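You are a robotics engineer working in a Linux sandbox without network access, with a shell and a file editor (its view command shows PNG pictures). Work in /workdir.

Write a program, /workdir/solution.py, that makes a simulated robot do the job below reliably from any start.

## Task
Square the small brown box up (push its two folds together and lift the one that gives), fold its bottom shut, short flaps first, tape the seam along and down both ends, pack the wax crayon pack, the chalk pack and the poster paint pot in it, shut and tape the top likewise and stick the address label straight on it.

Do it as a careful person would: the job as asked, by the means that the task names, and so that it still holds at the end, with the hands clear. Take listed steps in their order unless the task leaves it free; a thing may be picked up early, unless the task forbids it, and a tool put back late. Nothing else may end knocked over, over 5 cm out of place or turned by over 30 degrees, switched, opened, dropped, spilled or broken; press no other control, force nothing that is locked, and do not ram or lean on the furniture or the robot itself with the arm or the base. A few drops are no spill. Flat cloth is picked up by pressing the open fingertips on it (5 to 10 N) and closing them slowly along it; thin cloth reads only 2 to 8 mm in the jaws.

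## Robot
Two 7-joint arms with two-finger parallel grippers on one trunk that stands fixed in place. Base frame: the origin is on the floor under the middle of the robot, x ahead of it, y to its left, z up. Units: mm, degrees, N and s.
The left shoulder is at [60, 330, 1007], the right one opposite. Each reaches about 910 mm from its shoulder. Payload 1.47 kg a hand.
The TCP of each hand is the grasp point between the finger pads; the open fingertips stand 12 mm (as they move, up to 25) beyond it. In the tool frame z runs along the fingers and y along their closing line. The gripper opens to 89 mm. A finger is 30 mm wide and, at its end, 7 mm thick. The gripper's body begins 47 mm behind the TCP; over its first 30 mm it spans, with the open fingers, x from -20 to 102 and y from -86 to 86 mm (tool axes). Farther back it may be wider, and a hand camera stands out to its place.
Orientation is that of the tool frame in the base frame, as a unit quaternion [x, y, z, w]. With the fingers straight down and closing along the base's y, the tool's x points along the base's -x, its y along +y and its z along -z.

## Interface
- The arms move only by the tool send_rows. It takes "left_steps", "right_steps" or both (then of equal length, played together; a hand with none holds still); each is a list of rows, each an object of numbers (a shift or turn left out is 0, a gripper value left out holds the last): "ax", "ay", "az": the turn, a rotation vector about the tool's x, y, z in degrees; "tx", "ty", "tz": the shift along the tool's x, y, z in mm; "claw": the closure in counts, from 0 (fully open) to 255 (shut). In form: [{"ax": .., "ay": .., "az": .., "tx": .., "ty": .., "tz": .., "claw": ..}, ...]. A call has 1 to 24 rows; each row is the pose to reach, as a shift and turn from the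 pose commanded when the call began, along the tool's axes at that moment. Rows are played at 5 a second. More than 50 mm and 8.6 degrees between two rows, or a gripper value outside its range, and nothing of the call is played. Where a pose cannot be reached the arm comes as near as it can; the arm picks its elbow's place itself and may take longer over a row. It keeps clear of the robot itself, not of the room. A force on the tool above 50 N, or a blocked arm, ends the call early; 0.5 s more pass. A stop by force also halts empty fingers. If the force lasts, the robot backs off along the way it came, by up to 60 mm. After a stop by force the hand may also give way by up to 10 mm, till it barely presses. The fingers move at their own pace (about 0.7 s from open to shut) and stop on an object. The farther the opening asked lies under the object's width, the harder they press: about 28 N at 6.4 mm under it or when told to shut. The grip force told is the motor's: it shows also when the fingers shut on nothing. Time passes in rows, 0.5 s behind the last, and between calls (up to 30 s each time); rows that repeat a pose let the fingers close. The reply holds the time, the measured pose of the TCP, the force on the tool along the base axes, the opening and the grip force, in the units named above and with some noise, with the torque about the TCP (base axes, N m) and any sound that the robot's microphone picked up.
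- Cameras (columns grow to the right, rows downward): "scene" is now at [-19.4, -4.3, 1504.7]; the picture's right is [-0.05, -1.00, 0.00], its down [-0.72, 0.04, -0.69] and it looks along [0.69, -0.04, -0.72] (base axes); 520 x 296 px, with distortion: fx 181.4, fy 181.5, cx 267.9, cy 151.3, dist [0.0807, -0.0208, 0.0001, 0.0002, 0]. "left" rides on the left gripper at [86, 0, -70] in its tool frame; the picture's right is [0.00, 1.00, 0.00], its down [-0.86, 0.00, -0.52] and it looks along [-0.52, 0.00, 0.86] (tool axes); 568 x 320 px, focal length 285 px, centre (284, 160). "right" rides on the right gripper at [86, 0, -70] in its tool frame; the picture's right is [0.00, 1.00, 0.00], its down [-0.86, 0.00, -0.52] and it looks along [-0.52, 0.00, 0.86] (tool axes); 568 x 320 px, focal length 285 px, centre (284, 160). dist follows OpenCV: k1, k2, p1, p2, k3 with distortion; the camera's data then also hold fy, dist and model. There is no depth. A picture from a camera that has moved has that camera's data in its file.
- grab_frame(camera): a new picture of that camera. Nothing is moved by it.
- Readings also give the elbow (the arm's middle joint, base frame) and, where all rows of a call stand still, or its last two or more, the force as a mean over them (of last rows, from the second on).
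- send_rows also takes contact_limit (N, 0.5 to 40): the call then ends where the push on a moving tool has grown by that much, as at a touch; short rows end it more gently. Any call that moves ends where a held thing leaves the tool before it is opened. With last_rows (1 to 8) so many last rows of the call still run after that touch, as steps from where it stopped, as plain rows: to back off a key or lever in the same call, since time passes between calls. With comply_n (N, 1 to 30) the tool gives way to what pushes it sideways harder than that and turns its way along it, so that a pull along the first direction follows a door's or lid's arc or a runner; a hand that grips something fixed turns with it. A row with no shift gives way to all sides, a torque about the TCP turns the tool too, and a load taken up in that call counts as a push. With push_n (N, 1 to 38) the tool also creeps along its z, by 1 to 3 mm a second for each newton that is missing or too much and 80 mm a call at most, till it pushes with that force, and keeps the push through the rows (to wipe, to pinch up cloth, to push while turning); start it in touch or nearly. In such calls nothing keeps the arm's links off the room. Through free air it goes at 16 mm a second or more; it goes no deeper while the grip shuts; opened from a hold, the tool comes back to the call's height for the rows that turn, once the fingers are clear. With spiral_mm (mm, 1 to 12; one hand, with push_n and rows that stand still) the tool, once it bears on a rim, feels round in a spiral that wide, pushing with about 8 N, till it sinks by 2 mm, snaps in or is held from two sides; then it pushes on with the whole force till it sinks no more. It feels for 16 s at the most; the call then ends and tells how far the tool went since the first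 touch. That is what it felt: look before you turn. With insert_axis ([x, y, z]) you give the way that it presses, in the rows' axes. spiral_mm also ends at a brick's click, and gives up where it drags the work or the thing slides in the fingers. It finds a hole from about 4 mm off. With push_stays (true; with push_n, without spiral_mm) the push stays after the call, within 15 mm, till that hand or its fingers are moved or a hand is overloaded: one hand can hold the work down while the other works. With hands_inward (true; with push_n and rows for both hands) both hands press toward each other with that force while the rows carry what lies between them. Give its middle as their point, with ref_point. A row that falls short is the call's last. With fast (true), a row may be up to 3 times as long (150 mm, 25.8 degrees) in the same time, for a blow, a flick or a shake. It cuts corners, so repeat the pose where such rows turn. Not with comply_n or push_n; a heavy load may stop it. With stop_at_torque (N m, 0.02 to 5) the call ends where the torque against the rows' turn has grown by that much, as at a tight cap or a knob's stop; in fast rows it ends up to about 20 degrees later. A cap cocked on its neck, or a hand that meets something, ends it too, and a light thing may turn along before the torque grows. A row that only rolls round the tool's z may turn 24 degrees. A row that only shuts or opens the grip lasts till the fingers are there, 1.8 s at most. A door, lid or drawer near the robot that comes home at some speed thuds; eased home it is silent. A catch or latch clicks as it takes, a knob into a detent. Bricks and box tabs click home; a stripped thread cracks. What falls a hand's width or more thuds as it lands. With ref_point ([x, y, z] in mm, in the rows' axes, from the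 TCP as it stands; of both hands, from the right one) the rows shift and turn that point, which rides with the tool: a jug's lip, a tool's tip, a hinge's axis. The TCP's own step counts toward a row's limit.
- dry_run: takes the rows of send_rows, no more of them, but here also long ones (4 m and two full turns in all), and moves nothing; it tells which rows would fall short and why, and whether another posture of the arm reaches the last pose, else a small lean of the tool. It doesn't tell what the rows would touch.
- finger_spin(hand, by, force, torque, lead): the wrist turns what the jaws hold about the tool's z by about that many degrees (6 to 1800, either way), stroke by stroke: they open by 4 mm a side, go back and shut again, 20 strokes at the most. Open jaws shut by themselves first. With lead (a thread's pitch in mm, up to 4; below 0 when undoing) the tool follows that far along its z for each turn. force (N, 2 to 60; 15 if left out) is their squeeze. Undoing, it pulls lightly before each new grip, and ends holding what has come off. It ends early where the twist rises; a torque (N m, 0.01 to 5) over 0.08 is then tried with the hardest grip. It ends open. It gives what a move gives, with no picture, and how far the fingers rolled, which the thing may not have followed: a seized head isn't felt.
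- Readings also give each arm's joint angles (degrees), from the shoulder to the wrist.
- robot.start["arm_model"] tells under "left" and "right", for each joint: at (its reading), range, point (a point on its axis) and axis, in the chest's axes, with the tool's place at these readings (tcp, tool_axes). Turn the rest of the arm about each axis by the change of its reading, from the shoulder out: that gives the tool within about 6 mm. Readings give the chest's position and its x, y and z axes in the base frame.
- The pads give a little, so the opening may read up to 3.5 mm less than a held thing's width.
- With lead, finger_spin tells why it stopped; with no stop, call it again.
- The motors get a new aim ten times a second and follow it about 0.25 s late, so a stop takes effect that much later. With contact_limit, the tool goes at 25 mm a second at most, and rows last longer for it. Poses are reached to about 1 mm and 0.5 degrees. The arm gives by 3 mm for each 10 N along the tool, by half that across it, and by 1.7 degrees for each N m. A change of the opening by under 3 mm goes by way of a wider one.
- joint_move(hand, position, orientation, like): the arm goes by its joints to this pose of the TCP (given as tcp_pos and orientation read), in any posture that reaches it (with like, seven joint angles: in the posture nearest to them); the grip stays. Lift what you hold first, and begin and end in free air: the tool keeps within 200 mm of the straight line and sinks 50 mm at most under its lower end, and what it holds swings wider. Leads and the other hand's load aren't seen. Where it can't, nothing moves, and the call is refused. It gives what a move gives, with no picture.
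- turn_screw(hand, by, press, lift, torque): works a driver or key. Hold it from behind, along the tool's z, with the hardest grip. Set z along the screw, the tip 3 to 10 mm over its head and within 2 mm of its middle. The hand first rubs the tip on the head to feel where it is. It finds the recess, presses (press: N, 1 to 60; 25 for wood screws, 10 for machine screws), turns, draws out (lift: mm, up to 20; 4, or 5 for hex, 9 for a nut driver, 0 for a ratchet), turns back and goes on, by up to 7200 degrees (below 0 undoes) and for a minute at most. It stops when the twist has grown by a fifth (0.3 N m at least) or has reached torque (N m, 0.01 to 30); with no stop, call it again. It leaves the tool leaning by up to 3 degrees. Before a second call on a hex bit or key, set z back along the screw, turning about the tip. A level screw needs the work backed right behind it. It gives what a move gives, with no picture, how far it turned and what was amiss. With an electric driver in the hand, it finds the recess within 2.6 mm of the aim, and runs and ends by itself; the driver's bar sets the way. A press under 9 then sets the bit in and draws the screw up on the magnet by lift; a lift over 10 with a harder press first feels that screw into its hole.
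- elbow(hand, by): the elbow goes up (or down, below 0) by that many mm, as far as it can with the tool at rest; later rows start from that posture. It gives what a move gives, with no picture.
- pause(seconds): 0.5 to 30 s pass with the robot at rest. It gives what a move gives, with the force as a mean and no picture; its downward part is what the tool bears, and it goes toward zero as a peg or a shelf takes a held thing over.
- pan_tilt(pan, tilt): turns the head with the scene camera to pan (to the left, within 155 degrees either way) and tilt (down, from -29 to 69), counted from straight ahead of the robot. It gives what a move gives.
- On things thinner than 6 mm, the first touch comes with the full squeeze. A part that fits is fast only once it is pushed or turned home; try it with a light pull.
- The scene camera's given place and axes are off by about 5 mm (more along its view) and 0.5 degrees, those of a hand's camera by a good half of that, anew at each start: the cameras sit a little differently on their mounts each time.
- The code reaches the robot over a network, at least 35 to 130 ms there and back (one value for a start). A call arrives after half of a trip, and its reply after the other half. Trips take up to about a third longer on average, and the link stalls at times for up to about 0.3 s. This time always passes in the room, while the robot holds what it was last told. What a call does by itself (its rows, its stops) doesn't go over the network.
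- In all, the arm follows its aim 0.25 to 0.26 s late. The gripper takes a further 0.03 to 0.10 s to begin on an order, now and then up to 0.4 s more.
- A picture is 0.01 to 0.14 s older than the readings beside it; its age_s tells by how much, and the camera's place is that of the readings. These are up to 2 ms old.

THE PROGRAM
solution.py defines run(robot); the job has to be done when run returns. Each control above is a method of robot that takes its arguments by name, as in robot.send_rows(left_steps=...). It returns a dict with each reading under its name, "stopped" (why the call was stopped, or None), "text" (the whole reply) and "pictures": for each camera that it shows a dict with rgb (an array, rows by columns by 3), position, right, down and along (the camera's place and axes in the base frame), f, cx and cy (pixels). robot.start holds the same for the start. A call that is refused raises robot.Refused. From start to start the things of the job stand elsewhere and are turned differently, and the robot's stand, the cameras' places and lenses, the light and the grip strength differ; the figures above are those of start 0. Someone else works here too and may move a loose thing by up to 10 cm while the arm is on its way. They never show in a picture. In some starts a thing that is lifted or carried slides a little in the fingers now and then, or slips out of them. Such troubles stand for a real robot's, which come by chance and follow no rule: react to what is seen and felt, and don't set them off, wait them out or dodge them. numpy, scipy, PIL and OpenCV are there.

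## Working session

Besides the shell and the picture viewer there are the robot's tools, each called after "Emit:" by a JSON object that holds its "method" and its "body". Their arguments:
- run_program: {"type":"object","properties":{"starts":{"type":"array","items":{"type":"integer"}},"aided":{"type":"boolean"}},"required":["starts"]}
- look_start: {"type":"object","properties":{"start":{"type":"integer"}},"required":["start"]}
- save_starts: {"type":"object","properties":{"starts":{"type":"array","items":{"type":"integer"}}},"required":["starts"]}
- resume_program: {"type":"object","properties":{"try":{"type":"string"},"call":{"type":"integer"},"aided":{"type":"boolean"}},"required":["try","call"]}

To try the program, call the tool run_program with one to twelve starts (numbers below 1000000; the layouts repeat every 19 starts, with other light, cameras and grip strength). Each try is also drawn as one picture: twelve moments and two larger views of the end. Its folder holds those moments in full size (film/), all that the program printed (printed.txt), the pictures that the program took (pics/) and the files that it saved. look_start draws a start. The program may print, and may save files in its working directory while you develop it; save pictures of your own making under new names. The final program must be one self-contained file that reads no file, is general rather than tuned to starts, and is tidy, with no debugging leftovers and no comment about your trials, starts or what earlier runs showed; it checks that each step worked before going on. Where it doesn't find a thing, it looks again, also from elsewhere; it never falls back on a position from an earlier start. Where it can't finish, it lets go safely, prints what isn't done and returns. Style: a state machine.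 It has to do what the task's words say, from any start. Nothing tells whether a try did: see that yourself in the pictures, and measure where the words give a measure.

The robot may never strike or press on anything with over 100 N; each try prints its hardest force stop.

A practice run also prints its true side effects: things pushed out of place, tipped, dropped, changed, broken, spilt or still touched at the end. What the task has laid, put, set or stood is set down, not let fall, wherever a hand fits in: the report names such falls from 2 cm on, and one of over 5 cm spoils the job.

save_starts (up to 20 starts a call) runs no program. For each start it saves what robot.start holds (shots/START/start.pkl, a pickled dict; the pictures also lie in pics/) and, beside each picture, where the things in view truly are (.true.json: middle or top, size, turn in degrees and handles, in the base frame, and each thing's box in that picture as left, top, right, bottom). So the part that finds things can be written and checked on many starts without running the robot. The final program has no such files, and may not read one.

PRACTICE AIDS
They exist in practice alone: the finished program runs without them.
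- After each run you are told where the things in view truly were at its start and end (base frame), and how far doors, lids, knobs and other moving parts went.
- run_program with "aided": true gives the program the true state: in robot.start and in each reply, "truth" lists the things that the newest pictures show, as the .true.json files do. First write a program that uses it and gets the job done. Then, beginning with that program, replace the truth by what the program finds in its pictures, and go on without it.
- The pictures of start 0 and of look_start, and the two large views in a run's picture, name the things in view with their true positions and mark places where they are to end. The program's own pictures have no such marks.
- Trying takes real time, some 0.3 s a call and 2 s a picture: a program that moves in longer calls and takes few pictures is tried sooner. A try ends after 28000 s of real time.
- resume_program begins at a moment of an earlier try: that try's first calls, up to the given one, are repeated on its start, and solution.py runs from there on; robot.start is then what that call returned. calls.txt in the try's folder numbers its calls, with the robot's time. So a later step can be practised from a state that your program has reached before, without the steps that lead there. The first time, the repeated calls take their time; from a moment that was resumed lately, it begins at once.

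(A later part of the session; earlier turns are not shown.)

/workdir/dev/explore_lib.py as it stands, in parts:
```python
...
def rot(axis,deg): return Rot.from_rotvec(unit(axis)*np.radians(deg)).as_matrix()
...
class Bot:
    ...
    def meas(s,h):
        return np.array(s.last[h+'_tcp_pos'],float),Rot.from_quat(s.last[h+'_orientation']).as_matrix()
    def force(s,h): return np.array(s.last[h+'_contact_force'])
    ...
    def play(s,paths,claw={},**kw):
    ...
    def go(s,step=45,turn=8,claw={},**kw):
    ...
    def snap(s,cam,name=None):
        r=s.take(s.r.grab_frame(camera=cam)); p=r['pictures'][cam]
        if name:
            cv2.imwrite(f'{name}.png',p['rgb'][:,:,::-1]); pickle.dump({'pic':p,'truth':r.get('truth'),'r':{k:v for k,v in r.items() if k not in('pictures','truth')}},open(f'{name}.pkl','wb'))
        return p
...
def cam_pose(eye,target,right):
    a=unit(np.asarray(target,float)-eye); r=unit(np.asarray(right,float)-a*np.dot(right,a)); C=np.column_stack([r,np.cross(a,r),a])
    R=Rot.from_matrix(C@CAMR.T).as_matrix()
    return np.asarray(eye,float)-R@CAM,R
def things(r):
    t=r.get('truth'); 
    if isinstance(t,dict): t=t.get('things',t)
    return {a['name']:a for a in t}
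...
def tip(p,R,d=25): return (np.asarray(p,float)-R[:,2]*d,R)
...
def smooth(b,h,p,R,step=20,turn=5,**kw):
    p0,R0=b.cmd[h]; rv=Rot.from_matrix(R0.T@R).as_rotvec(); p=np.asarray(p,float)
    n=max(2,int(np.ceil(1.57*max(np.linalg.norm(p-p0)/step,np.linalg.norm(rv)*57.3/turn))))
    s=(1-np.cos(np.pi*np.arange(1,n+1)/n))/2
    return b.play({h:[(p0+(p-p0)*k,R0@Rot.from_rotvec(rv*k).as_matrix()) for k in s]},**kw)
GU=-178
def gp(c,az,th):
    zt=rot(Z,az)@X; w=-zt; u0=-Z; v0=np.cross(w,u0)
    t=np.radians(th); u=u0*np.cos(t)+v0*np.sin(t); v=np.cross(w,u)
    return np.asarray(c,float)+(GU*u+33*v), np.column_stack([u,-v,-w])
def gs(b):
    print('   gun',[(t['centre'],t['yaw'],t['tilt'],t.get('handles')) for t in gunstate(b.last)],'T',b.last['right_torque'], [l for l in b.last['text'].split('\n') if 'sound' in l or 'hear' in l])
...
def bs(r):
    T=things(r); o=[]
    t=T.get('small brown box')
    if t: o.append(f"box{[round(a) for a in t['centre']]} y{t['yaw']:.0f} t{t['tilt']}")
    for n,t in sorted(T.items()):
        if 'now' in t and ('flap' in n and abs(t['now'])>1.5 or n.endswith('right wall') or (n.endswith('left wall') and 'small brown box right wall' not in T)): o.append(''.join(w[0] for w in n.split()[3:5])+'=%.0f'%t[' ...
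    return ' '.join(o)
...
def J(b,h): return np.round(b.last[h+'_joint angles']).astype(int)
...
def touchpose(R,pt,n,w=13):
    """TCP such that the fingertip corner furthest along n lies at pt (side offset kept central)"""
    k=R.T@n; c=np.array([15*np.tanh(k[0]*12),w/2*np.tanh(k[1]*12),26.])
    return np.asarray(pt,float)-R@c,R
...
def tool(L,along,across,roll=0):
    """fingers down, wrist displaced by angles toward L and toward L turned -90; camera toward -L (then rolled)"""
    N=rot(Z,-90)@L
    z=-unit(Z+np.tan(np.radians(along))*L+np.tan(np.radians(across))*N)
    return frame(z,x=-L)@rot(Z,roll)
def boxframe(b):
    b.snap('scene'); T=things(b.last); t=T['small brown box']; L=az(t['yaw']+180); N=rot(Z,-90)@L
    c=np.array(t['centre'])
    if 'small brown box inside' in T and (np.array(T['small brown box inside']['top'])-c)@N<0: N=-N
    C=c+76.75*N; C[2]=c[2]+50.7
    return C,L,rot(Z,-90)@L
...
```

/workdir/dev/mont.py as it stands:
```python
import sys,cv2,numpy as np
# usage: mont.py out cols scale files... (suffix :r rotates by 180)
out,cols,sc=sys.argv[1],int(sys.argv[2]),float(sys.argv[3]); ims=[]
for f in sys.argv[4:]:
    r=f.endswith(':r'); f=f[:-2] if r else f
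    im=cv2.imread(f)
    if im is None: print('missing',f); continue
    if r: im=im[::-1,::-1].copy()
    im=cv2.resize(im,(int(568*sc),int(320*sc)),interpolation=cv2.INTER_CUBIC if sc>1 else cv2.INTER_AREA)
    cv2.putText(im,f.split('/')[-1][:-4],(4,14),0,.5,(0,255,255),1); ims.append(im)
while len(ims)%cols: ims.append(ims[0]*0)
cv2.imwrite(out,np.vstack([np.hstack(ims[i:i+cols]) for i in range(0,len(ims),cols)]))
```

View /workdir/m.png

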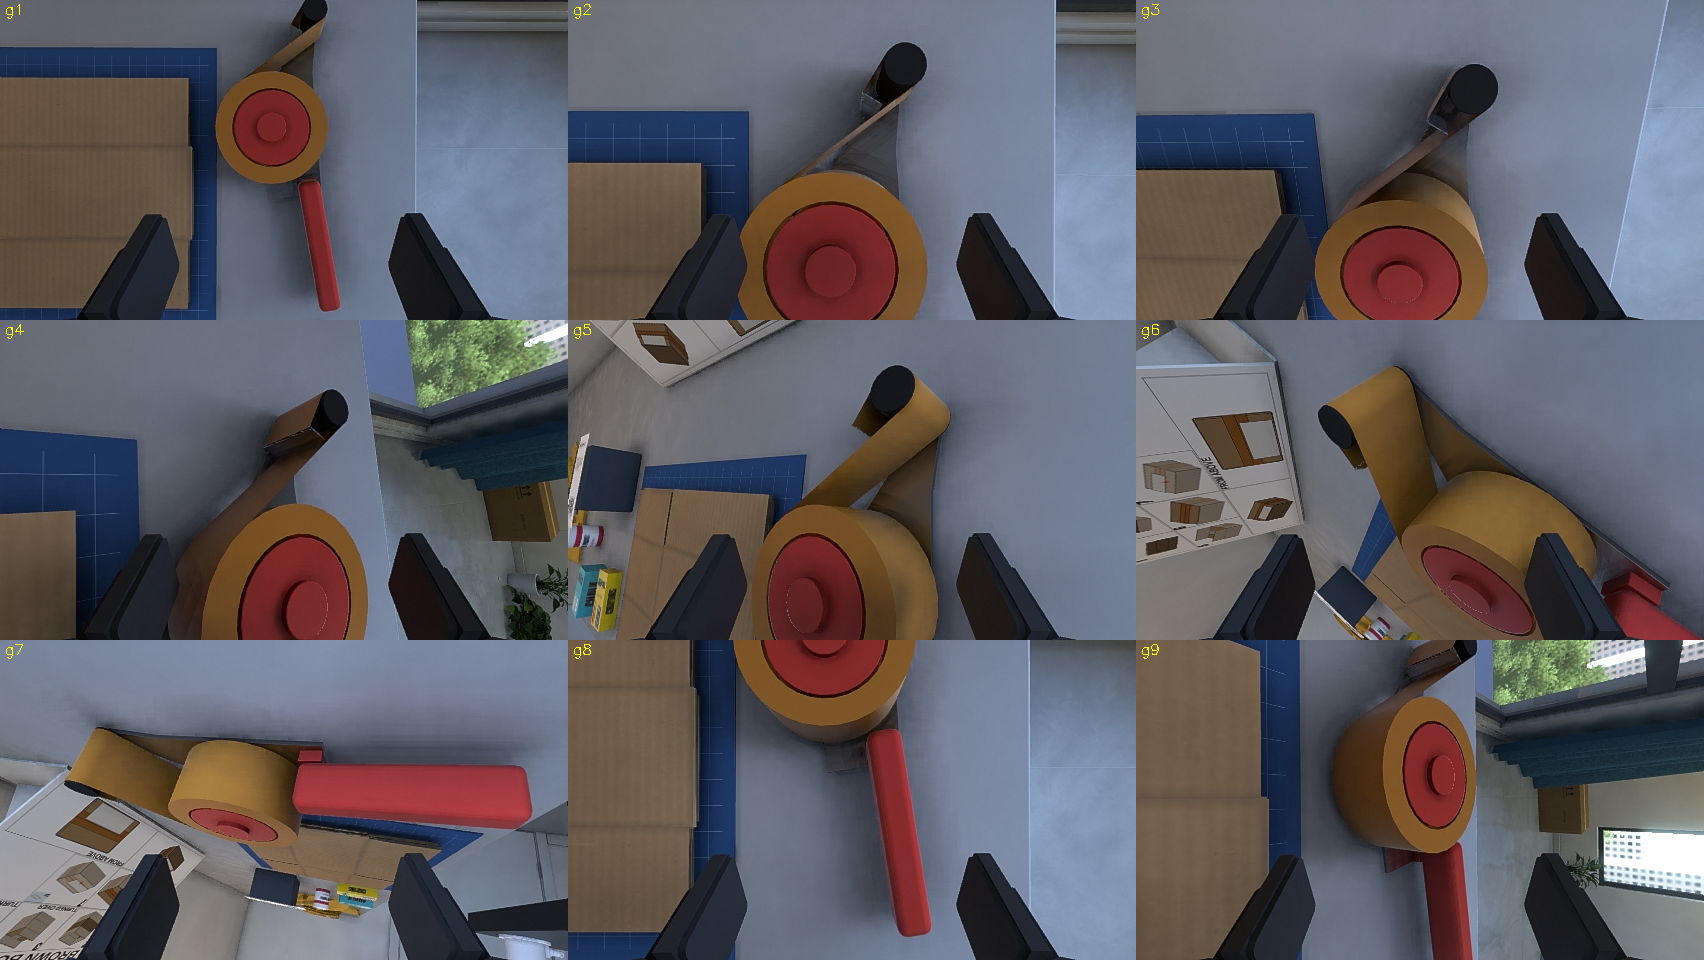

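```bash
cd /workdir && cat >> dev/explore_lib.py <<'EOF'
def snd(b): return [l for l in b.last['text'].split('\n') if 'sound' in l or 'hear' in l or 'microphone' in l]
def push(b,h,n,axis,**kw):
    R=b.cmd[h][1]
    return b.play({h:[b.cmd[h]]*kw.pop('rows',6)},push_n=n,insert_axis=[float(a) for a in R.T@axis],**kw)
EOF
cat > dev/e18.py <<'EOF'
def run(robot):
    b=Bot(robot); C,L,N=boxframe(b); a=np.degrees(np.arctan2(N[1],N[0])); C[2]=911
    G=lambda s,z,th:gp(C+s*L+z*Z,a,th)
    def show(tag):
        p,R=b.meas('right'); c=p-GU*R[:,0]+33*R[:,1]; f=b.force('right')
        print(tag,'s%.0f n%.0f z%.0f'%((c-C)@L,(c-C)@N,(c-C)[2]),'F %.1f %.1f %.1f'%(f@L,f@N,f[2]),'w',b.last['right_gripper_width'],'| lF',b.force('left'),bs(b.last),snd(b))
    p,R=b.cmd['right']
    smooth(b,'right',p+[0,0,120],R,25,6)
    smooth(b,'right',*G(-150,30,5),25,6); show('above')
    smooth(b,'right',*G(-140,-50,-15),20,6); show('side')
    b.go(right=G(-110,-50,-15),step=5,contact_limit=2); show('touch')
    p,R=b.cmd['right']; s0=(p-GU*R[:,0]+33*R[:,1]-C)@L+4
    push(b,'left',22,-Z,push_stays=True,rows=10); show('hold'); print(b.last['text'][-300:])
    b.go(right=G(s0,-50,-15),step=5); show('press')
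    for z in(-25,-5):
        b.go(right=G(s0,z,-15),step=5); show('up')
    for t in(30,60,90):
        t=np.radians(t); b.go(right=G(s0+10-10*np.cos(t),14*np.sin(t)+2,-10),step=4); show('corner')
    for s,z in((-105,14),(-90,10),(-60,8),(-30,8),(0,8)):
        b.go(right=G(s,z,-5),step=6); show('top')
    b.go(right=G(0,30,-5),step=6); show('lift')
    b.go(right=G(0,50,-5),step=6); show('lift')
    p,R=b.cmd['left']; b.go(left=(p+60*Z+50*L,R),step=15); show('loff')
    b.go(left=cam_pose(C+150*L+120*N+190*Z,C-40*L,rot(Z,-30)@-N)); b.snap('left','l1')
    b.snap('scene'); print([n for n in things(b.last) if 'box' not in n]); gs(b)
EOF
cat dev/explore_lib.py dev/e18.py > solution.py
```

```text
(no output)
```

Emit:
{"method": "resume_program", "body": {"try": "runs/021_start16", "call": 121, "aided": true}}

```text
start 16: the program ran to its end; ended at 255 s after 24 calls; force stops 0; side effects: parcel gun is still touched; picture: runs/024_start16/film.png
truly, at the start (base frame, mm): small brown box middle [673.0, -185.0, 734.0], turned -90.0 degrees; wax crayon pack middle [598.0, 2.0, 741.0], turned -87.0 degrees; small brown box inside top [628.0, -185.0, 810.0], turned -90.0 degrees; chalk pack middle [593.0, 90.0, 748.0], turned -94.0 degrees; poster paint pot middle [687.0, 173.0, 758.0], turned -54.0 degrees; address label middle [803.0, 40.0, 805.0], turned -90.0 degrees; small brown box front bottom flap middle [584.0, -185.0, 734.0], turned to 0.0 degrees (shut 90.0, open 0.0); small brown box left bottom flap middle [588.0, -150.0, 740.0], turned to 0.0 degrees (shut 90.0, open 0.0); small brown box back bottom flap middle [584.0, -335.0, 743.0], turned to 0.0 degrees (shut 90.0, open 0.0); small brown box left wall middle [673.0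, -150.0, 740.0], turned to 2.0 degrees (shut 90.0, open 0.0); label feeder middle [804.0, 40.0, 767.0], turned -90.0 degrees; small brown box back wall middle [673.0, -335.0, 743.0], turned to 178.0 degrees (shut 90.0, open 0.0)
truly, at the end (base frame, mm): small brown box middle [600.0, -301.0, 858.0], turned -31.0 degrees; wax crayon pack middle [598.0, 2.0, 741.0], turned -87.0 degrees; small brown box inside top [639.0, -235.0, 903.0], turned -31.0 degrees; chalk pack middle [593.0, 90.0, 748.0], turned -94.0 degrees; red tape gun middle [692.0, -266.0, 1097.0], turned 149.0 degrees; small brown box left bottom flap middle [576.0, -198.0, 905.0], turned to 90.0 degrees (shut 90.0, open 0.0); small brown box back bottom flap middle [659.0, -202.0, 909.0], turned to 90.3 degrees (shut 90.0, open 0.0); small brown box left wall middle [543.0, -178.0, 858.0], turned to 89.6 degrees (shut 90.0, open 0.0); small brown box back wall middle [679.0, -169.0, 858.0], turned to 90.4 degrees (shut 90.0, open 0.0); small brown box front bottom flap middle [619.0, -268.0, 909.0], turned to 90.3 degrees (shut 90.0, open 0.0); small brown box left top flap middle [543.0, -178.0, 774.0], turned to -0.0 degrees (shut 90.0, open 0.0); small brown box back top flap middle [679.0, -170.0, 770.0], turned to 0.8 degrees (shut 90.0, open 0.0); small brown box front top flap middle [600.0, -301.0, 770.0], turned to 0.4 degrees (shut 90.0, open 0.0); label feeder middle [804.0, 40.0, 767.0], turned -90.0 degrees
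truly, parts that move: small brown box front bottom flap turns from 90 (shut) to 0 (open) degrees: 0 at the start, 0 to 90.3 on the way, 90.3 at the end; small brown box left bottom flap turns from 90 (shut) to 0 (open) degrees: 0 at the start, 0 to 90 on the way, 90 at the end; small brown box back bottom flap turns from 90 (shut) to 0 (open) degrees: 0 at the start, 0 to 90.3 on the way, 90.3 at the end; small brown box left wall turns from 90 (shut) to 0 (open) degrees: 2 at the start, 2 to 89.7 on the way, 89.6 at the end; small brown box back wall turns from 90 (shut) to 0 (open) degrees: 178 at the start, 90.3 to 178 on the way, 90.4 at the end; small brown box right bottom flap turns from 90 (shut) to 0 (open) degrees: 89.4 at the start, 89.2 to 90 on the way, 90 at the end; small brown box right wall turns from 90 (shut) to 0 (open) degrees: 89.7 at the start, 89.6 to 89.7 on the way, 89.6 at the end; small brown box left top flap turns from 90 (shut) to 0 (open) degrees: -0 at the start, -0 to -0 on the way, -0 at the end
b=89 rw=90 []
hold s-128 n-2 z-52 F -4.2 1.1 -5.0 w 22.1 | lF [-1.   1.2 21.9] box[600, -303, 858] y-31 t90 bb=90 fb=90 lb=90 rb=90 rw=90 []
oint angles: [-36.7, 54.5, 33.4, 68.2, 72.9, 64.1, 76.7]
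right_elbow: [288.9, -463.0, 1144.0]
left joints allow a turn about the tool's z of: [240.0, -190.0]
chest position: [-0.4, 0.2, 1006.8]
chest axes: [[1.0, 0.0, 0.0003], [0.0, 1.0, -0.0001], [-0.0003, 0.0001, 1.0]]
head pan, tilt: [-2.4, 46.6]
press s-127 n-2 z-51 F -5.2 -0.0 -3.9 w 22.1 | lF [-1.2  1.9 21.4] box[600, -303, 858] y-31 t90 bb=90 fb=90 lb=90 rb=90 rw=90 []
up s-126 n-1 z-26 F -5.0 0.3 -4.6 w 22.3 | lF [-1.8  1.4 22.8] box[600, -302, 858] y-31 t90 bb=90 fb=90 lb=90 rb=90 rw=90 ['heard: rip']
up s-126 n-1 z-6 F -4.9 -0.2 -4.2 w 22.3 | lF [-2.2  2.2 22.5] box[600, -302, 859] y-31 t90 bb=90 fb=90 lb=90 rb=90 rw=90 ['heard: rip']
corner s-118 n-1 z9 F -0.4 -0.1 -3.1 w 21.9 | lF [-0.9  1.2 21.9] box[600, -303, 858] y-31 t90 bb=90 fb=90 lb=90 rb=90 rw=90 ['heard: rip']
corner s-115 n1 z14 F 0.4 0.2 -4.9 w 21.9 | lF [-1.4  1.4 22.5] box[600, -303, 858] y-31 t90 bb=90 fb=90 lb=90 rb=90 rw=90 []
corner s-110 n1 z16 F 0.6 0.4 -4.1 w 21.9 | lF [-1.1  0.7 21.9] box[600, -303, 858] y-31 t90 bb=90 fb=90 lb=90 rb=90 rw=90 []
top s-102 n2 z15 F 0.4 0.1 -3.4 w 21.9 | lF [ 0.1  2.1 23.1] box[600, -303, 858] y-31 t90 bb=90 fb=90 lb=90 rb=90 rw=90 []
top s-87 n1 z13 F 0.3 0.7 -1.2 w 21.9 | lF [-0.2  0.  22.2] box[600, -303, 858] y-31 t90 bb=90 fb=90 lb=90 rb=90 rw=90 []
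top s-57 n1 z13 F -1.8 -0.8 3.3 w 21.9 | lF [ 0.3  0.2 22.4] box[600, -303, 858] y-31 t90 bb=90 fb=90 lb=90 rb=90 rw=90 ['heard: rip, rip']
top s-27 n1 z12 F -1.5 -1.2 3.3 w 21.9 | lF [ 0.8  0.8 22.1] box[600, -303, 858] y-31 t90 bb=90 fb=90 lb=90 rb=90 rw=90 ['heard: rip']
top s3 n1 z12 F -1.2 0.3 3.8 w 21.9 | lF [-0.1  0.4 21.6] box[600, -303, 858] y-31 t90 bb=90 fb=90 lb=90 rb=90 rw=90 ['heard: rip']
lift s3 n0 z32 F -0.5 0.2 -4.7 w 21.9 | lF [-0.4  1.  22.9] box[600, -303, 858] y-31 t90 bb=90 fb=90 lb=90 rb=90 rw=90 []
lift s2 n0 z52 F 0.6 -0.1 -4.5 w 21.9 | lF [-0.5  0.3 21.6] box[600, -303, 858] y-31 t90 bb=90 fb=90 lb=90 rb=90 rw=90 []
STOP stopped in row 5 (left hand): the held thing left the tool; the commanded p
loff s2 n0 z52 F -1.4 -0.4 -3.0 w 21.9 | lF [-0.1  0.6  1. ] box[600, -301, 858] y-31 t90 bb=90 fb=90 lb=90 rb=90 rw=90 []
['wax crayon pack', 'chalk pack', 'red tape gun', 'label feeder']
   gun [([692.0, -266.0, 1097.0], 149.0, 90, [[685.0, -262.0, 1192.0]])] T [0.05, 0.06, 0.03] []
```

```bash
cd /workdir && python dev/mont.py m.png 1 2 runs/024_start16/l1.png; head -5 runs/024_start16/printed.txt | cut -c1-200; grep STOP runs/024_start16/printed.txt; tail -8 runs/024_start16/calls.txt
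```

```text
above s-150 n1 z29 F -0.7 -0.8 -4.2 w 22.1 | lF [ 0.5 -1.7 12. ] box[598, -300, 861] y-31 t90 bb=89 fb=89 lb=90 rb=90 rw=90 []
side s-140 n1 z-52 F -0.2 -0.3 -4.0 w 22.1 | lF [ 0.5 -1.1 11.3] box[598, -300, 861] y-31 t90 bb=90 fb=89 lb=90 rb=90 rw=90 []
touch s-127 n-1 z-51 F -2.5 0.2 -3.4 w 22.1 | lF [-0.5 -0.2  7.6] box[599, -301, 860] y-31 t90 bb=81 fb=80 lb=89 rb=89 rw=90 []
hold s-128 n-2 z-52 F -4.2 1.1 -5.0 w 22.1 | lF [-1.   1.2 21.9] box[600, -303, 858] y-31 t90 bb=90 fb=90 lb=90 rb=90 rw=90 []
oint angles: [-36.7, 54.5, 33.4, 68.2, 72.9, 64.1, 76.7]
STOP stopped in row 5 (left hand): the held thing left the tool; the commanded p
138 246.7 s send_rows
139 248.4 s send_rows
140 249.8 s send_rows
141 251.2 s send_rows
142 252.8 s send_rows
143 255.0 s send_rows
144 255.1 s grab_frame
145 255.2 s grab_frame
```

View /workdir/m.png

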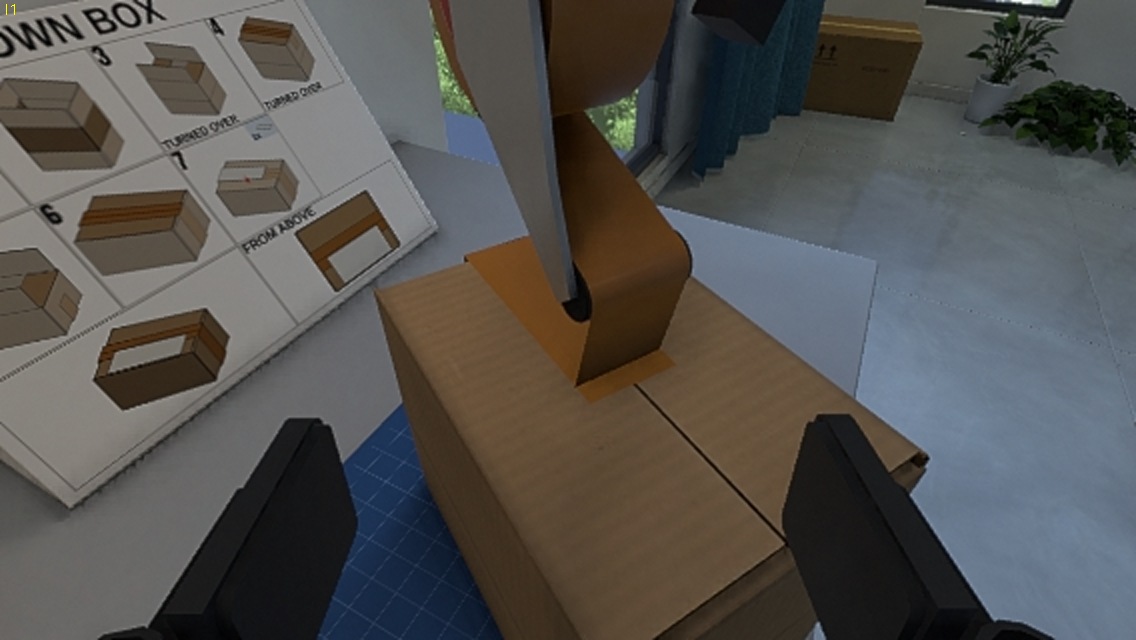

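```bash
cd /workdir && cat dev/kin.py dev/hand.py; sed -n 1,14p dev/tab.py; cat > dev/e19.py <<'EOF'
def run(robot):
    b=Bot(robot); C,L,N=boxframe(b); a=np.degrees(np.arctan2(N[1],N[0])); C[2]=911
    G=lambda s,z,th:gp(C+s*L+z*Z,a,th)
    def show(tag):
        p,R=b.meas('right'); c=p-GU*R[:,0]+33*R[:,1]; f=b.force('right')
        print(tag,'s%.0f n%.0f z%.0f'%((c-C)@L,(c-C)@N,(c-C)[2]),'F %.1f %.1f %.1f'%(f@L,f@N,f[2]),'w',b.last['right_gripper_width'],'| lF',b.force('left'),bs(b.last)[:22],snd(b))
    p,R=b.cmd['left']; b.go(left=(p+40*Z+30*L,R),step=15)
    RS=tool(L,20,45,0)
    b.go(left=tip(C+55*N+10*L+70*Z+40*N,RS,26),claw={'left':255})
    b.go(left=touchpose(RS,C+55*N+10*L+4*Z,-Z),step=20); push(b,'left',18,-Z,push_stays=True,rows=10); show('hold'); print(J(b,'left'))
    for s,z,th in((40,8,10),(80,8,30),(110,8,45)):
        b.go(right=G(s,z,th),step=8); show('top')
    print(J(b,'right'))
    for t in(30,60,90):
        r=np.radians(t); b.go(right=G(113+8*np.sin(r),8*np.cos(r),45+t/90*25),step=4); show('corner')
    for z in(-25,-50,-76):
        b.go(right=G(121,z,70),step=6); show('down')
    print(J(b,'right'))
    for th in(55,45,40,35,30):
        b.go(right=G(122,-76,th),step=8,turn=3); show('tilt%d'%th)
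    b.go(right=G(150,-76,30),step=6); show('away')
    b.go(right=G(170,40,30),step=15); show('away')
    b.go(right=G(0,80,10),step=25); show('away')
    p,R=b.cmd['left']; b.go(left=(p+60*Z+50*N,R),step=15)
    b.go(left=cam_pose(C+290*L+120*N+100*Z,C+100*L-30*Z,rot(Z,-30)@-N),claw={'left':0}); b.snap('left','l1')
EOF
cat dev/explore_lib.py dev/e19.py > solution.py
```

```text
import numpy as np, pickle
from scipy.spatial.transform import Rotation as Rot
def rodr(a,t):
    K=np.array([[0,-a[2],a[1]],[a[2],0,-a[0]],[-a[1],a[0],0]]); return np.eye(3)+np.sin(t)*K+(1-np.cos(t))*K@K
class Kin:
    def __init__(s,m,chest=(0,0,1007.)):
        s.at=np.array(m['at']); s.rng=np.array(m['range']); s.pt=np.array(m['point'])+chest; s.ax=np.array(m['axis']); s.ax/=np.linalg.norm(s.ax,axis=1)[:,None]
        s.tcp=np.array(m['tcp'])+chest; s.R=np.array(m['tool_axes']).T
    def fk(s,q,full=False):
        R=np.eye(3); t=np.zeros(3); P=[];A=[]
        for i in range(7):
            P.append(R@s.pt[i]+t); A.append(R@s.ax[i])
            Ri=rodr(s.ax[i],np.radians(q[i]-s.at[i])); t=t+R@(s.pt[i]-Ri@s.pt[i]); R=R@Ri
        p=R@s.tcp+t
        if full: return p,R@s.R,np.array(P),np.array(A)
        return p,R@s.R
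    def ik(s,p,R,q,it=60):
        q=np.array(q,float)
        for k in range(it):
            p1,R1,P,A=s.fk(q,True)
            e=np.r_[p-p1,200*Rot.from_matrix(R@R1.T).as_rotvec()]
            if np.linalg.norm(e)<.3: break
            J=np.vstack([np.cross(A,p1-P).T,200*A.T])
            free=np.ones(7,bool)
            for _ in range(2):
                Jf=J*free; dq=np.degrees(Jf.T@np.linalg.solve(Jf@Jf.T+100*np.eye(6),e)); dq*=min(1,20/np.abs(dq).max())
                free&=~(((q+dq)<s.rng[:,0]+2)|((q+dq)>s.rng[:,1]-2))
            q=np.clip(q+dq,s.rng[:,0]+2,s.rng[:,1]-2)
        return q,np.linalg.norm(e)
def load(i=16):
    st=pickle.load(open(f'/workdir/shots/{i}/start.pkl','rb'))
    return {h:Kin(st['arm_model'][h]) for h in('left','right')}
if __name__=='__main__':
    np.set_printoptions(precision=1,suppress=True,linewidth=150)
    K=load()
    for h,k in K.items():
        p,R,P,A=k.fk(np.zeros(7),True); print(h,p,R,P,A,sep='\n')
    print(K['right'].fk([78.3, -34.5, -44.4, 119.7, -23.4, 86.7, -139.2]))
import numpy as np
from scipy.spatial import cKDTree
def boxpts(lo,hi,s=8):
    ax=[np.linspace(a,b,max(2,int(np.ceil((b-a)/s))+1)) for a,b in zip(lo,hi)]
    P=np.stack(np.meshgrid(*ax,indexing='ij'),-1).reshape(-1,3)
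    return P[(np.isclose(P,lo)|np.isclose(P,hi)).any(1)]
def cyl(r,z0,z1,c=(0,0),s=10):
    t=np.linspace(0,2*np.pi,int(6.3*r/s)+4); z=np.linspace(z0,z1,int((z1-z0)/s)+2)
    return np.array([[c[0]+r*np.cos(a),c[1]+r*np.sin(a),b] for a in t for b in z])
def seg(a,b,hx,n=6):
    return np.array([[x,*(np.array(a)+(np.array(b)-a)*k)] for k in np.linspace(0,1,n) for x in(-hx,0,hx)])
def hand(w):
    dz=np.interp(w,[0,53,89],[0,2,13]); ky=np.interp(w,[0,53,89],[52,75,88]); kz=np.interp(w,[0,53,89],[-35,-50,-68])
    f=np.vstack([boxpts([-15,w/2,-18-dz],[15,w/2+6.5,26-dz],6),boxpts([-10,w/2+6.5,-20-dz],[10,w/2+13,16-dz],6),seg([w/2+18,-20-dz],[ky,kz],14),seg([ky,kz],[50,min(-47,kz-20)],9,4)])
    parts=dict(fingers=np.vstack([f,f*[1,-1,1]]),body=np.vstack([boxpts([-22,-52,-100],[32,52,-47]),boxpts([-36,-48,-155],[36,48,-100],10)]),
      black=boxpts([-55,-20,-120],[-30,20,-82]),cam=np.vstack([boxpts([75,-22,-98],[112,22,-66]),np.array([[38+47*k,y,-122+32*k] for k in np.linspace(0,1,7) for y in(-10,10)])]),wrist=cyl(42,-290,-155))
    return parts
def world(pose,w):
    p,R=pose; return {k:v@R.T+p for k,v in hand(w).items()}
def gap(A,B):
    best=(1e9,)
    for kb,vb in B.items():
        t=cKDTree(vb)
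        for ka,va in A.items():
            d=t.query(va)[0].min()
            if d<best[0]: best=(round(d),ka,kb)
    return best
import json,glob,numpy as np,cv2
np.set_printoptions(precision=0,suppress=True,linewidth=200)
def truth(i):
    T={}
    for f in glob.glob(f'/workdir/shots/{i}/pics/*.true.json'):
        for t in json.load(open(f))['things']: T[t['name']]=t
    import pickle,os
    for f in glob.glob(f'/workdir/runs/01[02]_start{i}/*.pkl'):
        for t in pickle.load(open(f,'rb'))['truth'] or []: T.setdefault(t['name'],t)
    return T
if __name__=='__main__':
  ims=[]
  for i in range(19):
    T=truth(i); b=T['small brown box']; c=np.array(b['centre'][:2]); y=np.radians(b['yaw']); e=-np.array([np.cos(y),np.sin(y)])
```

Emit:
{"method": "resume_program", "body": {"try": "runs/024_start16", "call": 139, "aided": true}}

```text
start 16: the program ran to its end; ended at 296 s after 25 calls; force stops 1, the hardest at 53 N; side effects: parcel gun is still touched; picture: runs/025_start16/film.png
truly, at the start (base frame, mm): small brown box middle [673.0, -185.0, 734.0], turned -90.0 degrees; wax crayon pack middle [598.0, 2.0, 741.0], turned -87.0 degrees; small brown box inside top [628.0, -185.0, 810.0], turned -90.0 degrees; chalk pack middle [593.0, 90.0, 748.0], turned -94.0 degrees; poster paint pot middle [687.0, 173.0, 758.0], turned -54.0 degrees; address label middle [803.0, 40.0, 805.0], turned -90.0 degrees; small brown box front bottom flap middle [584.0, -185.0, 734.0], turned to 0.0 degrees (shut 90.0, open 0.0); small brown box left bottom flap middle [588.0, -150.0, 740.0], turned to 0.0 degrees (shut 90.0, open 0.0); small brown box back bottom flap middle [584.0, -335.0, 743.0], turned to 0.0 degrees (shut 90.0, open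 0.0); small brown box left wall middle [673.0, -150.0, 740.0], turned to 2.0 degrees (shut 90.0, open 0.0); label feeder middle [804.0, 40.0, 767.0], turned -90.0 degrees; small brown box back wall middle [673.0, -335.0, 743.0], turned to 178.0 degrees (shut 90.0, open 0.0)
truly, at the end (base frame, mm): small brown box inside top [705.0, -273.0, 903.0], turned -21.0 degrees; poster paint pot middle [687.0, 173.0, 758.0], turned -54.0 degrees; address label middle [803.0, 40.0, 805.0], turned -90.0 degrees; red tape gun middle [662.0, -246.0, 1137.0], turned -8.0 degrees; small brown box left wall middle [601.0, -233.0, 858.0], turned to 89.6 degrees (shut 90.0, open 0.0); small brown box left bottom flap middle [637.0, -247.0, 905.0], turned to 90.0 degrees (shut 90.0, open 0.0); small brown box left top flap middle [600.0, -233.0, 773.0], turned to -1.1 degrees (shut 90.0, open 0.0); small brown box back bottom flap middle [720.0, -237.0, 909.0], turned to 90.3 degrees (shut 90.0, open 0.0); small brown box front bottom flap middle [691.0, -309.0, 909.0], turned to 90.3 degrees (shut 90.0, open 0.0); small brown box back wall middle [733.0, -201.0, 858.0], turned to 90.4 degrees (shut 90.0, open 0.0); small brown box back top flap middle [732.0, -205.0, 770.0], turned to 5.7 degrees (shut 90.0, open 0.0); label feeder middle [804.0, 40.0, 767.0], turned -90.0 degrees
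truly, parts that move: small brown box front bottom flap turns from 90 (shut) to 0 (open) degrees: 0 at the start, 0 to 90.3 on the way, 90.3 at the end; small brown box left bottom flap turns from 90 (shut) to 0 (open) degrees: 0 at the start, 0 to 90.4 on the way, 90 at the end; small brown box back bottom flap turns from 90 (shut) to 0 (open) degrees: 0 at the start, 0 to 90.3 on the way, 90.3 at the end; small brown box left wall turns from 90 (shut) to 0 (open) degrees: 2 at the start, 2 to 89.7 on the way, 89.6 at the end; small brown box back wall turns from 90 (shut) to 0 (open) degrees: 178 at the start, 90.3 to 178 on the way, 90.4 at the end; small brown box right bottom flap turns from 90 (shut) to 0 (open) degrees: 89.4 at the start, 89.2 to 90 on the way, 90 at the end; small brown box right wall turns from 90 (shut) to 0 (open) degrees: 89.7 at the start, 89.6 to 89.7 on the way, 89.6 at the end; small brown box left top flap turns from 90 (shut) to 0 (open) degrees: -0 at the start, -3.7 to -0 on the way, -1.1 at the end
STOP stopped in row 4 (left hand): the held thing left the tool; the commanded p
hold s9 n2 z12 F -0.9 0.1 -3.0 w 22.1 | lF [-4.2  3.8 18.1] box[593, -301, 858] y- []
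[22 69 27 32 19 65 -3]
top s40 n2 z12 F -0.4 0.7 6.2 w 22.1 | lF [-3.5  2.  16.6] box[593, -301, 858] y- ['heard: rip']
top s79 n1 z12 F 0.7 -0.5 2.8 w 22.1 | lF [-3.8  2.7 17.5] box[593, -301, 858] y- ['heard: rip, rip']
top s110 n1 z12 F 0.4 0.3 1.0 w 22.1 | lF [-2.  3. 17.] box[593, -301, 858] y- ['heard: rip, rip']
[-42 -38  42 160 124  86   9]
corner s121 n1 z9 F 4.4 1.2 1.4 w 22.1 | lF [-3.5  1.7 16.7] box[593, -301, 858] y- []
corner s123 n2 z5 F 3.6 0.0 2.0 w 22.1 | lF [-2.   2.1 17.3] box[594, -301, 858] y- []
corner s124 n2 z5 F 4.0 0.0 3.3 w 22.1 | lF [-1.6  1.3 17.5] box[594, -301, 858] y- []
down s126 n7 z-14 F 12.6 0.4 8.9 w 25.1 | lF [ 2.9 -2.  17.3] box[599, -302, 858] y- []
down s126 n3 z-32 F 19.3 -2.8 15.0 w 28.8 | lF [ 9.7 -2.9 17.5] box[608, -303, 858] y- []
down s118 n1 z-58 F 26.5 -5.2 25.4 w 33.6 | lF [ 9.7 -1.3 17.1] box[628, -308, 858] y- []
[-28  -8  39 169 132  83 -59]
tilt55 s112 n7 z-57 F 27.4 -3.7 32.8 w 35.3 | lF [10.9 -1.9 17.7] box[657, -312, 858] y- []
tilt45 s105 n11 z-56 F 25.0 -2.1 37.7 w 36.6 | lF [ 7.3 -0.3 17.5] box[681, -315, 858] y- []
STOP stopped in row 2 (right hand): the force on the tool passed its limit at 53
tilt40 s106 n8 z-60 F -0.2 -0.6 -4.3 w 22.4 | lF [-1.3  0.2  6.1] box[687, -319, 865] y- []
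tilt35 s120 n2 z-72 F 0.1 -0.1 -4.6 w 21.9 | lF [-0.4 -0.5  6. ] box[687, -319, 865] y- ['heard: snap']
tilt30 s118 n2 z-73 F -0.9 0.4 -3.6 w 21.9 | lF [-0.6  0.1  5.4] box[687, -319, 865] y- []
away s147 n2 z-72 F 0.6 -0.0 -5.0 w 21.9 | lF [-0.7 -0.2  5.2] box[687, -319, 865] y- []
away s168 n1 z44 F 0.4 -0.0 -4.0 w 21.9 | lF [ 0.  -0.3  5.2] box[687, -319, 865] y- []
away s-1 n1 z84 F -0.2 0.1 -4.0 w 21.9 | lF [-0.3 -0.9  6.1] box[688, -319, 866] y- []
SHORT left ['left hand out of reach, approached as far as the arm can: row 4 (row 4: the arm is stretched; short by 14.0 mm and 0.0 degrees)']
```

```bash
cd /workdir && python dev/mont.py m.png 1 2 runs/025_start16/l1.png; cat runs/025_start16/calls.txt | sed -n 138,150p
```

```text
138 246.6 s send_rows
139 248.2 s send_rows
140 248.3 s grab_frame
141 249.9 s send_rows
142 252.1 s send_rows
143 253.5 s send_rows
144 256.1 s send_rows
145 259.0 s send_rows
146 262.2 s send_rows
147 264.9 s send_rows
148 267.3 s send_rows
149 269.5 s send_rows
150 271.8 s send_rows
```

View /workdir/m.png

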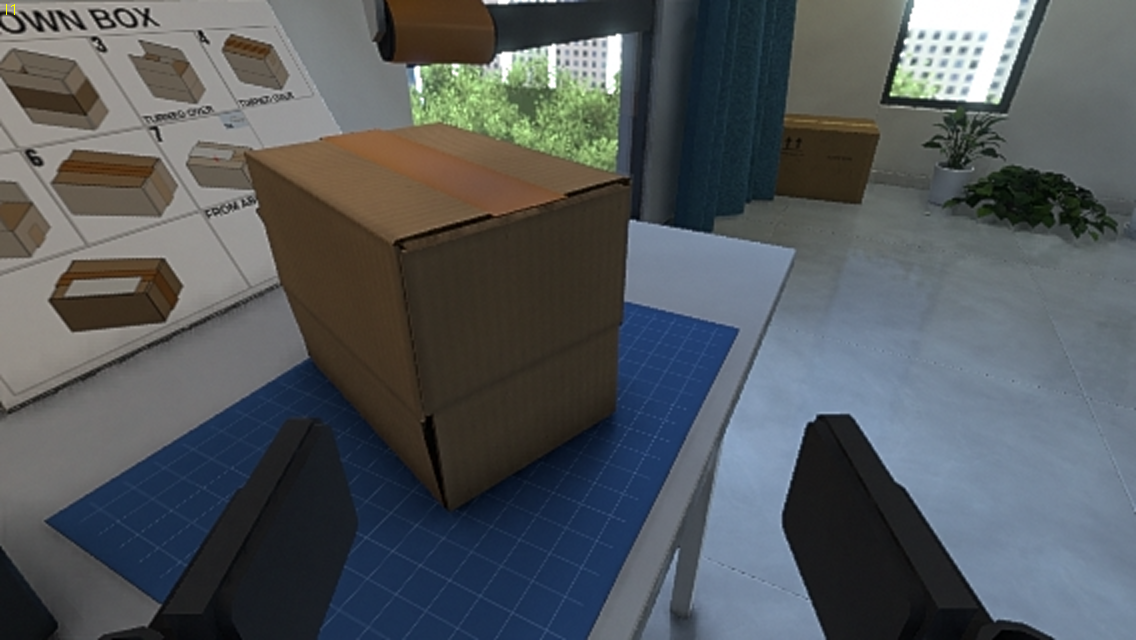

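```bash
cd /workdir && cat > dev/e20.py <<'EOF'
def run(robot):
    b=Bot(robot); C,L,N=boxframe(b); a=np.degrees(np.arctan2(N[1],N[0])); C[2]=911
    G=lambda s,z,th:gp(C+s*L+z*Z,a,th)
    def show(tag):
        p,R=b.meas('right'); c=p-GU*R[:,0]+33*R[:,1]; f=b.force('right')
        print(tag,'t%.1f'%b.last['clock'],'s%.1f n%.1f z%.1f'%((c-C)@L,(c-C)@N,(c-C)[2]),'F %.1f %.1f %.1f'%(f@L,f@N,f[2]),'w',b.last['right_gripper_width'],bs(b.last)[:18],snd(b))
        return (c-C)@L
    b.go(right=G(40,10,10),step=8); show('top')
    for s,z,th in((70,11,30),(108,10.5,50)):
        b.go(right=G(s,z,th),step=8); show('top')
    for t in(0,30,60,90):
        r=np.radians(t); b.go(right=G(113.5+11*np.sin(r),11*np.cos(r)-1,55+t/90*15),step=4); show('corner')
    b.go(right=G(124.5,-8,70),step=4); s=show('in')
    for z,n in((-30,2),(-52,3.5),(-76,5)):
        push(b,'right',n,-L,rows=4); s=show('push')
        b.go(right=G(s,z,70),step=5); s=show('down')
    b.go(right=G(s+2,-76,70),step=5); s=show('ease')
    for th in(55,50,45,40,35,30):
        b.go(right=G(s+max(0,(42-th)*.4),-76,th),step=8,turn=3); show('tilt%d'%th)
        if 'snap' in b.last['text']: break
    b.go(right=G(150,-76,th),step=6); show('away')
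    b.go(right=G(170,40,30),step=15); show('away')
    b.go(right=G(0,80,10),step=25); show('away')
    p,R=b.cmd['left']; b.go(left=(p+60*Z+50*N,R),step=15)
    b.go(left=cam_pose(C+290*L+120*N+100*Z,C+100*L-30*Z,rot(Z,-30)@-N),claw={'left':0}); b.snap('left','l1')
EOF
cat dev/explore_lib.py dev/e20.py > solution.py
```

```text
(no output)
```

Emit:
{"method": "resume_program", "body": {"try": "runs/025_start16", "call": 144, "aided": true}}

```text
start 16: the program ran to its end; ended at 302 s after 28 calls; force stops 0; side effects: parcel gun is still touched; picture: runs/026_start16/film.png
truly, at the start (base frame, mm): small brown box middle [673.0, -185.0, 734.0], turned -90.0 degrees; wax crayon pack middle [598.0, 2.0, 741.0], turned -87.0 degrees; small brown box inside top [628.0, -185.0, 810.0], turned -90.0 degrees; chalk pack middle [593.0, 90.0, 748.0], turned -94.0 degrees; poster paint pot middle [687.0, 173.0, 758.0], turned -54.0 degrees; address label middle [803.0, 40.0, 805.0], turned -90.0 degrees; small brown box front bottom flap middle [584.0, -185.0, 734.0], turned to 0.0 degrees (shut 90.0, open 0.0); small brown box left bottom flap middle [588.0, -150.0, 740.0], turned to 0.0 degrees (shut 90.0, open 0.0); small brown box back bottom flap middle [584.0, -335.0, 743.0], turned to 0.0 degrees (shut 90.0, open 0.0); small brown box left wall middle [673.0, -150.0, 740.0], turned to 2.0 degrees (shut 90.0, open 0.0); label feeder middle [804.0, 40.0, 767.0], turned -90.0 degrees; small brown box back wall middle [673.0, -335.0, 743.0], turned to 178.0 degrees (shut 90.0, open 0.0)
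truly, at the end (base frame, mm): small brown box middle [529.0, -337.0, 858.0], turned -19.0 degrees; wax crayon pack middle [598.0, 2.0, 741.0], turned -87.0 degrees; small brown box inside top [554.0, -264.0, 903.0], turned -19.0 degrees; poster paint pot middle [687.0, 173.0, 758.0], turned -54.0 degrees; address label middle [803.0, 40.0, 805.0], turned -90.0 degrees; red tape gun middle [653.0, -249.0, 1142.0], turned -35.0 degrees; small brown box back wall middle [579.0, -191.0, 858.0], turned to 90.4 degrees (shut 90.0, open 0.0); small brown box left bottom flap middle [484.0, -240.0, 905.0], turned to 90.0 degrees (shut 90.0, open 0.0); small brown box left wall middle [448.0, -227.0, 858.0], turned to 89.6 degrees (shut 90.0, open 0.0); small brown box back bottom flap middle [567.0, -228.0, 909.0], turned to 90.3 degrees (shut 90.0, open 0.0); small brown box back top flap middle [579.0, -192.0, 770.0], turned to 1.0 degrees (shut 90.0, open 0.0); small brown box left top flap middle [448.0, -227.0, 774.0], turned to -0.0 degrees (shut 90.0, open 0.0); small brown box front bottom flap middle [541.0, -300.0, 909.0], turned to 90.2 degrees (shut 90.0, open 0.0); label feeder middle [804.0, 40.0, 767.0], turned -90.0 degrees
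truly, parts that move: small brown box front bottom flap turns from 90 (shut) to 0 (open) degrees: 0 at the start, 0 to 90.3 on the way, 90.2 at the end; small brown box left bottom flap turns from 90 (shut) to 0 (open) degrees: 0 at the start, 0 to 90 on the way, 90 at the end; small brown box back bottom flap turns from 90 (shut) to 0 (open) degrees: 0 at the start, 0 to 90.3 on the way, 90.3 at the end; small brown box left wall turns from 90 (shut) to 0 (open) degrees: 2 at the start, 2 to 89.6 on the way, 89.6 at the end; small brown box back wall turns from 90 (shut) to 0 (open) degrees: 178 at the start, 90.4 to 178 on the way, 90.4 at the end; small brown box left top flap turns from 90 (shut) to 0 (open) degrees: -0 at the start, -0 to -0 on the way, -0 at the end; small brown box front top flap turns from 90 (shut) to 0 (open) degrees: 1.2 at the start, -0.5 to 1.5 on the way, 1.5 at the end; small brown box right top flap turns from 90 (shut) to 0 (open) degrees: 0 at the start, 0 to 0 on the way, 0 at the end
top t259.3 s38.3 n1.0 z12.5 F -0.6 0.1 4.0 w 22.0 box[593, -301, 858 ['heard: rip, rip']
top t262.4 s67.7 n-0.1 z12.1 F -0.5 -0.8 0.4 w 22.0 box[593, -301, 858 ['heard: rip']
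top t265.6 s106.3 n-0.6 z11.7 F -0.1 -0.0 -1.1 w 22.0 box[593, -301, 858 ['heard: rip, rip']
corner t267.4 s113.2 n-0.9 z10.2 F 1.7 -0.0 -0.6 w 22.0 box[593, -301, 858 []
corner t269.3 s117.7 n-0.9 z8.0 F 1.0 -0.4 -3.4 w 22.0 box[594, -301, 858 []
corner t271.1 s122.4 n-1.3 z2.9 F 0.2 -0.6 -4.0 w 22.0 box[594, -301, 858 []
corner t272.9 s125.4 n0.7 z-3.1 F 2.6 1.2 -2.7 w 22.0 box[594, -301, 858 ['heard: rip']
in t273.9 s125.6 n-0.3 z-10.7 F 1.5 -0.4 -4.3 w 22.0 box[594, -301, 858 []
push t275.4 s125.5 n-0.1 z-10.3 F 2.2 0.0 -4.4 w 22.0 box[594, -301, 858 []
down t277.0 s125.4 n0.9 z-30.1 F 3.3 -0.3 -3.9 w 22.0 box[594, -301, 858 []
push t278.5 s125.4 n0.9 z-30.1 F 3.2 0.0 -3.9 w 22.0 box[594, -301, 858 []
down t280.1 s125.1 n-0.3 z-52.8 F 1.9 0.1 -5.2 w 22.0 box[594, -301, 858 ['heard: rip']
push t281.5 s124.9 n0.2 z-54.2 F 4.8 0.1 -4.1 w 22.0 box[594, -301, 858 []
down t283.2 s124.3 n0.1 z-75.4 F 5.4 0.5 -3.6 w 22.0 box[595, -301, 858 []
ease t284.0 s124.2 n0.0 z-75.5 F 3.8 0.1 -3.4 w 22.0 box[595, -301, 858 []
tilt55 t286.0 s123.9 n-0.6 z-76.2 F 4.6 0.6 -4.7 w 22.0 box[595, -301, 858 []
tilt50 t287.1 s123.5 n-0.4 z-75.7 F 4.3 0.3 -4.7 w 22.0 box[595, -301, 858 []
tilt45 t288.1 s123.1 n0.1 z-74.4 F 3.0 1.2 -4.5 w 22.0 box[595, -301, 858 []
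tilt40 t289.1 s127.4 n2.0 z-73.1 F 9.4 -0.6 -0.5 w 22.0 box[596, -301, 858 []
tilt35 t290.2 s132.0 n3.3 z-71.8 F 14.4 -1.6 4.0 w 22.0 box[598, -301, 858 []
tilt30 t291.3 s135.7 n4.6 z-69.9 F 17.4 -1.9 9.4 w 22.1 box[600, -301, 858 []
away t292.8 s145.5 n-0.9 z-73.3 F -0.2 -0.5 -4.2 w 21.8 box[600, -302, 858 []
away t295.0 s167.0 n-1.1 z43.9 F -0.1 -0.4 -3.9 w 21.8 box[600, -302, 858 ['heard: snap']
away t297.8 s-1.7 n-1.9 z84.5 F -0.2 0.4 -4.2 w 21.8 box[599, -302, 858 []
SHORT left ['left hand out of reach, approached as far as the arm can: row 3 (row 3: the arm is stretched; short by 7.0 mm and 0.0 degrees)']
```

```bash
cd /workdir && python dev/mont.py m.png 2 1.3 runs/026_start16/l1.png runs/026_start16/film/09*.png runs/026_start16/film/10*.png runs/026_start16/film/11*.png
```

```text
(no output)
```

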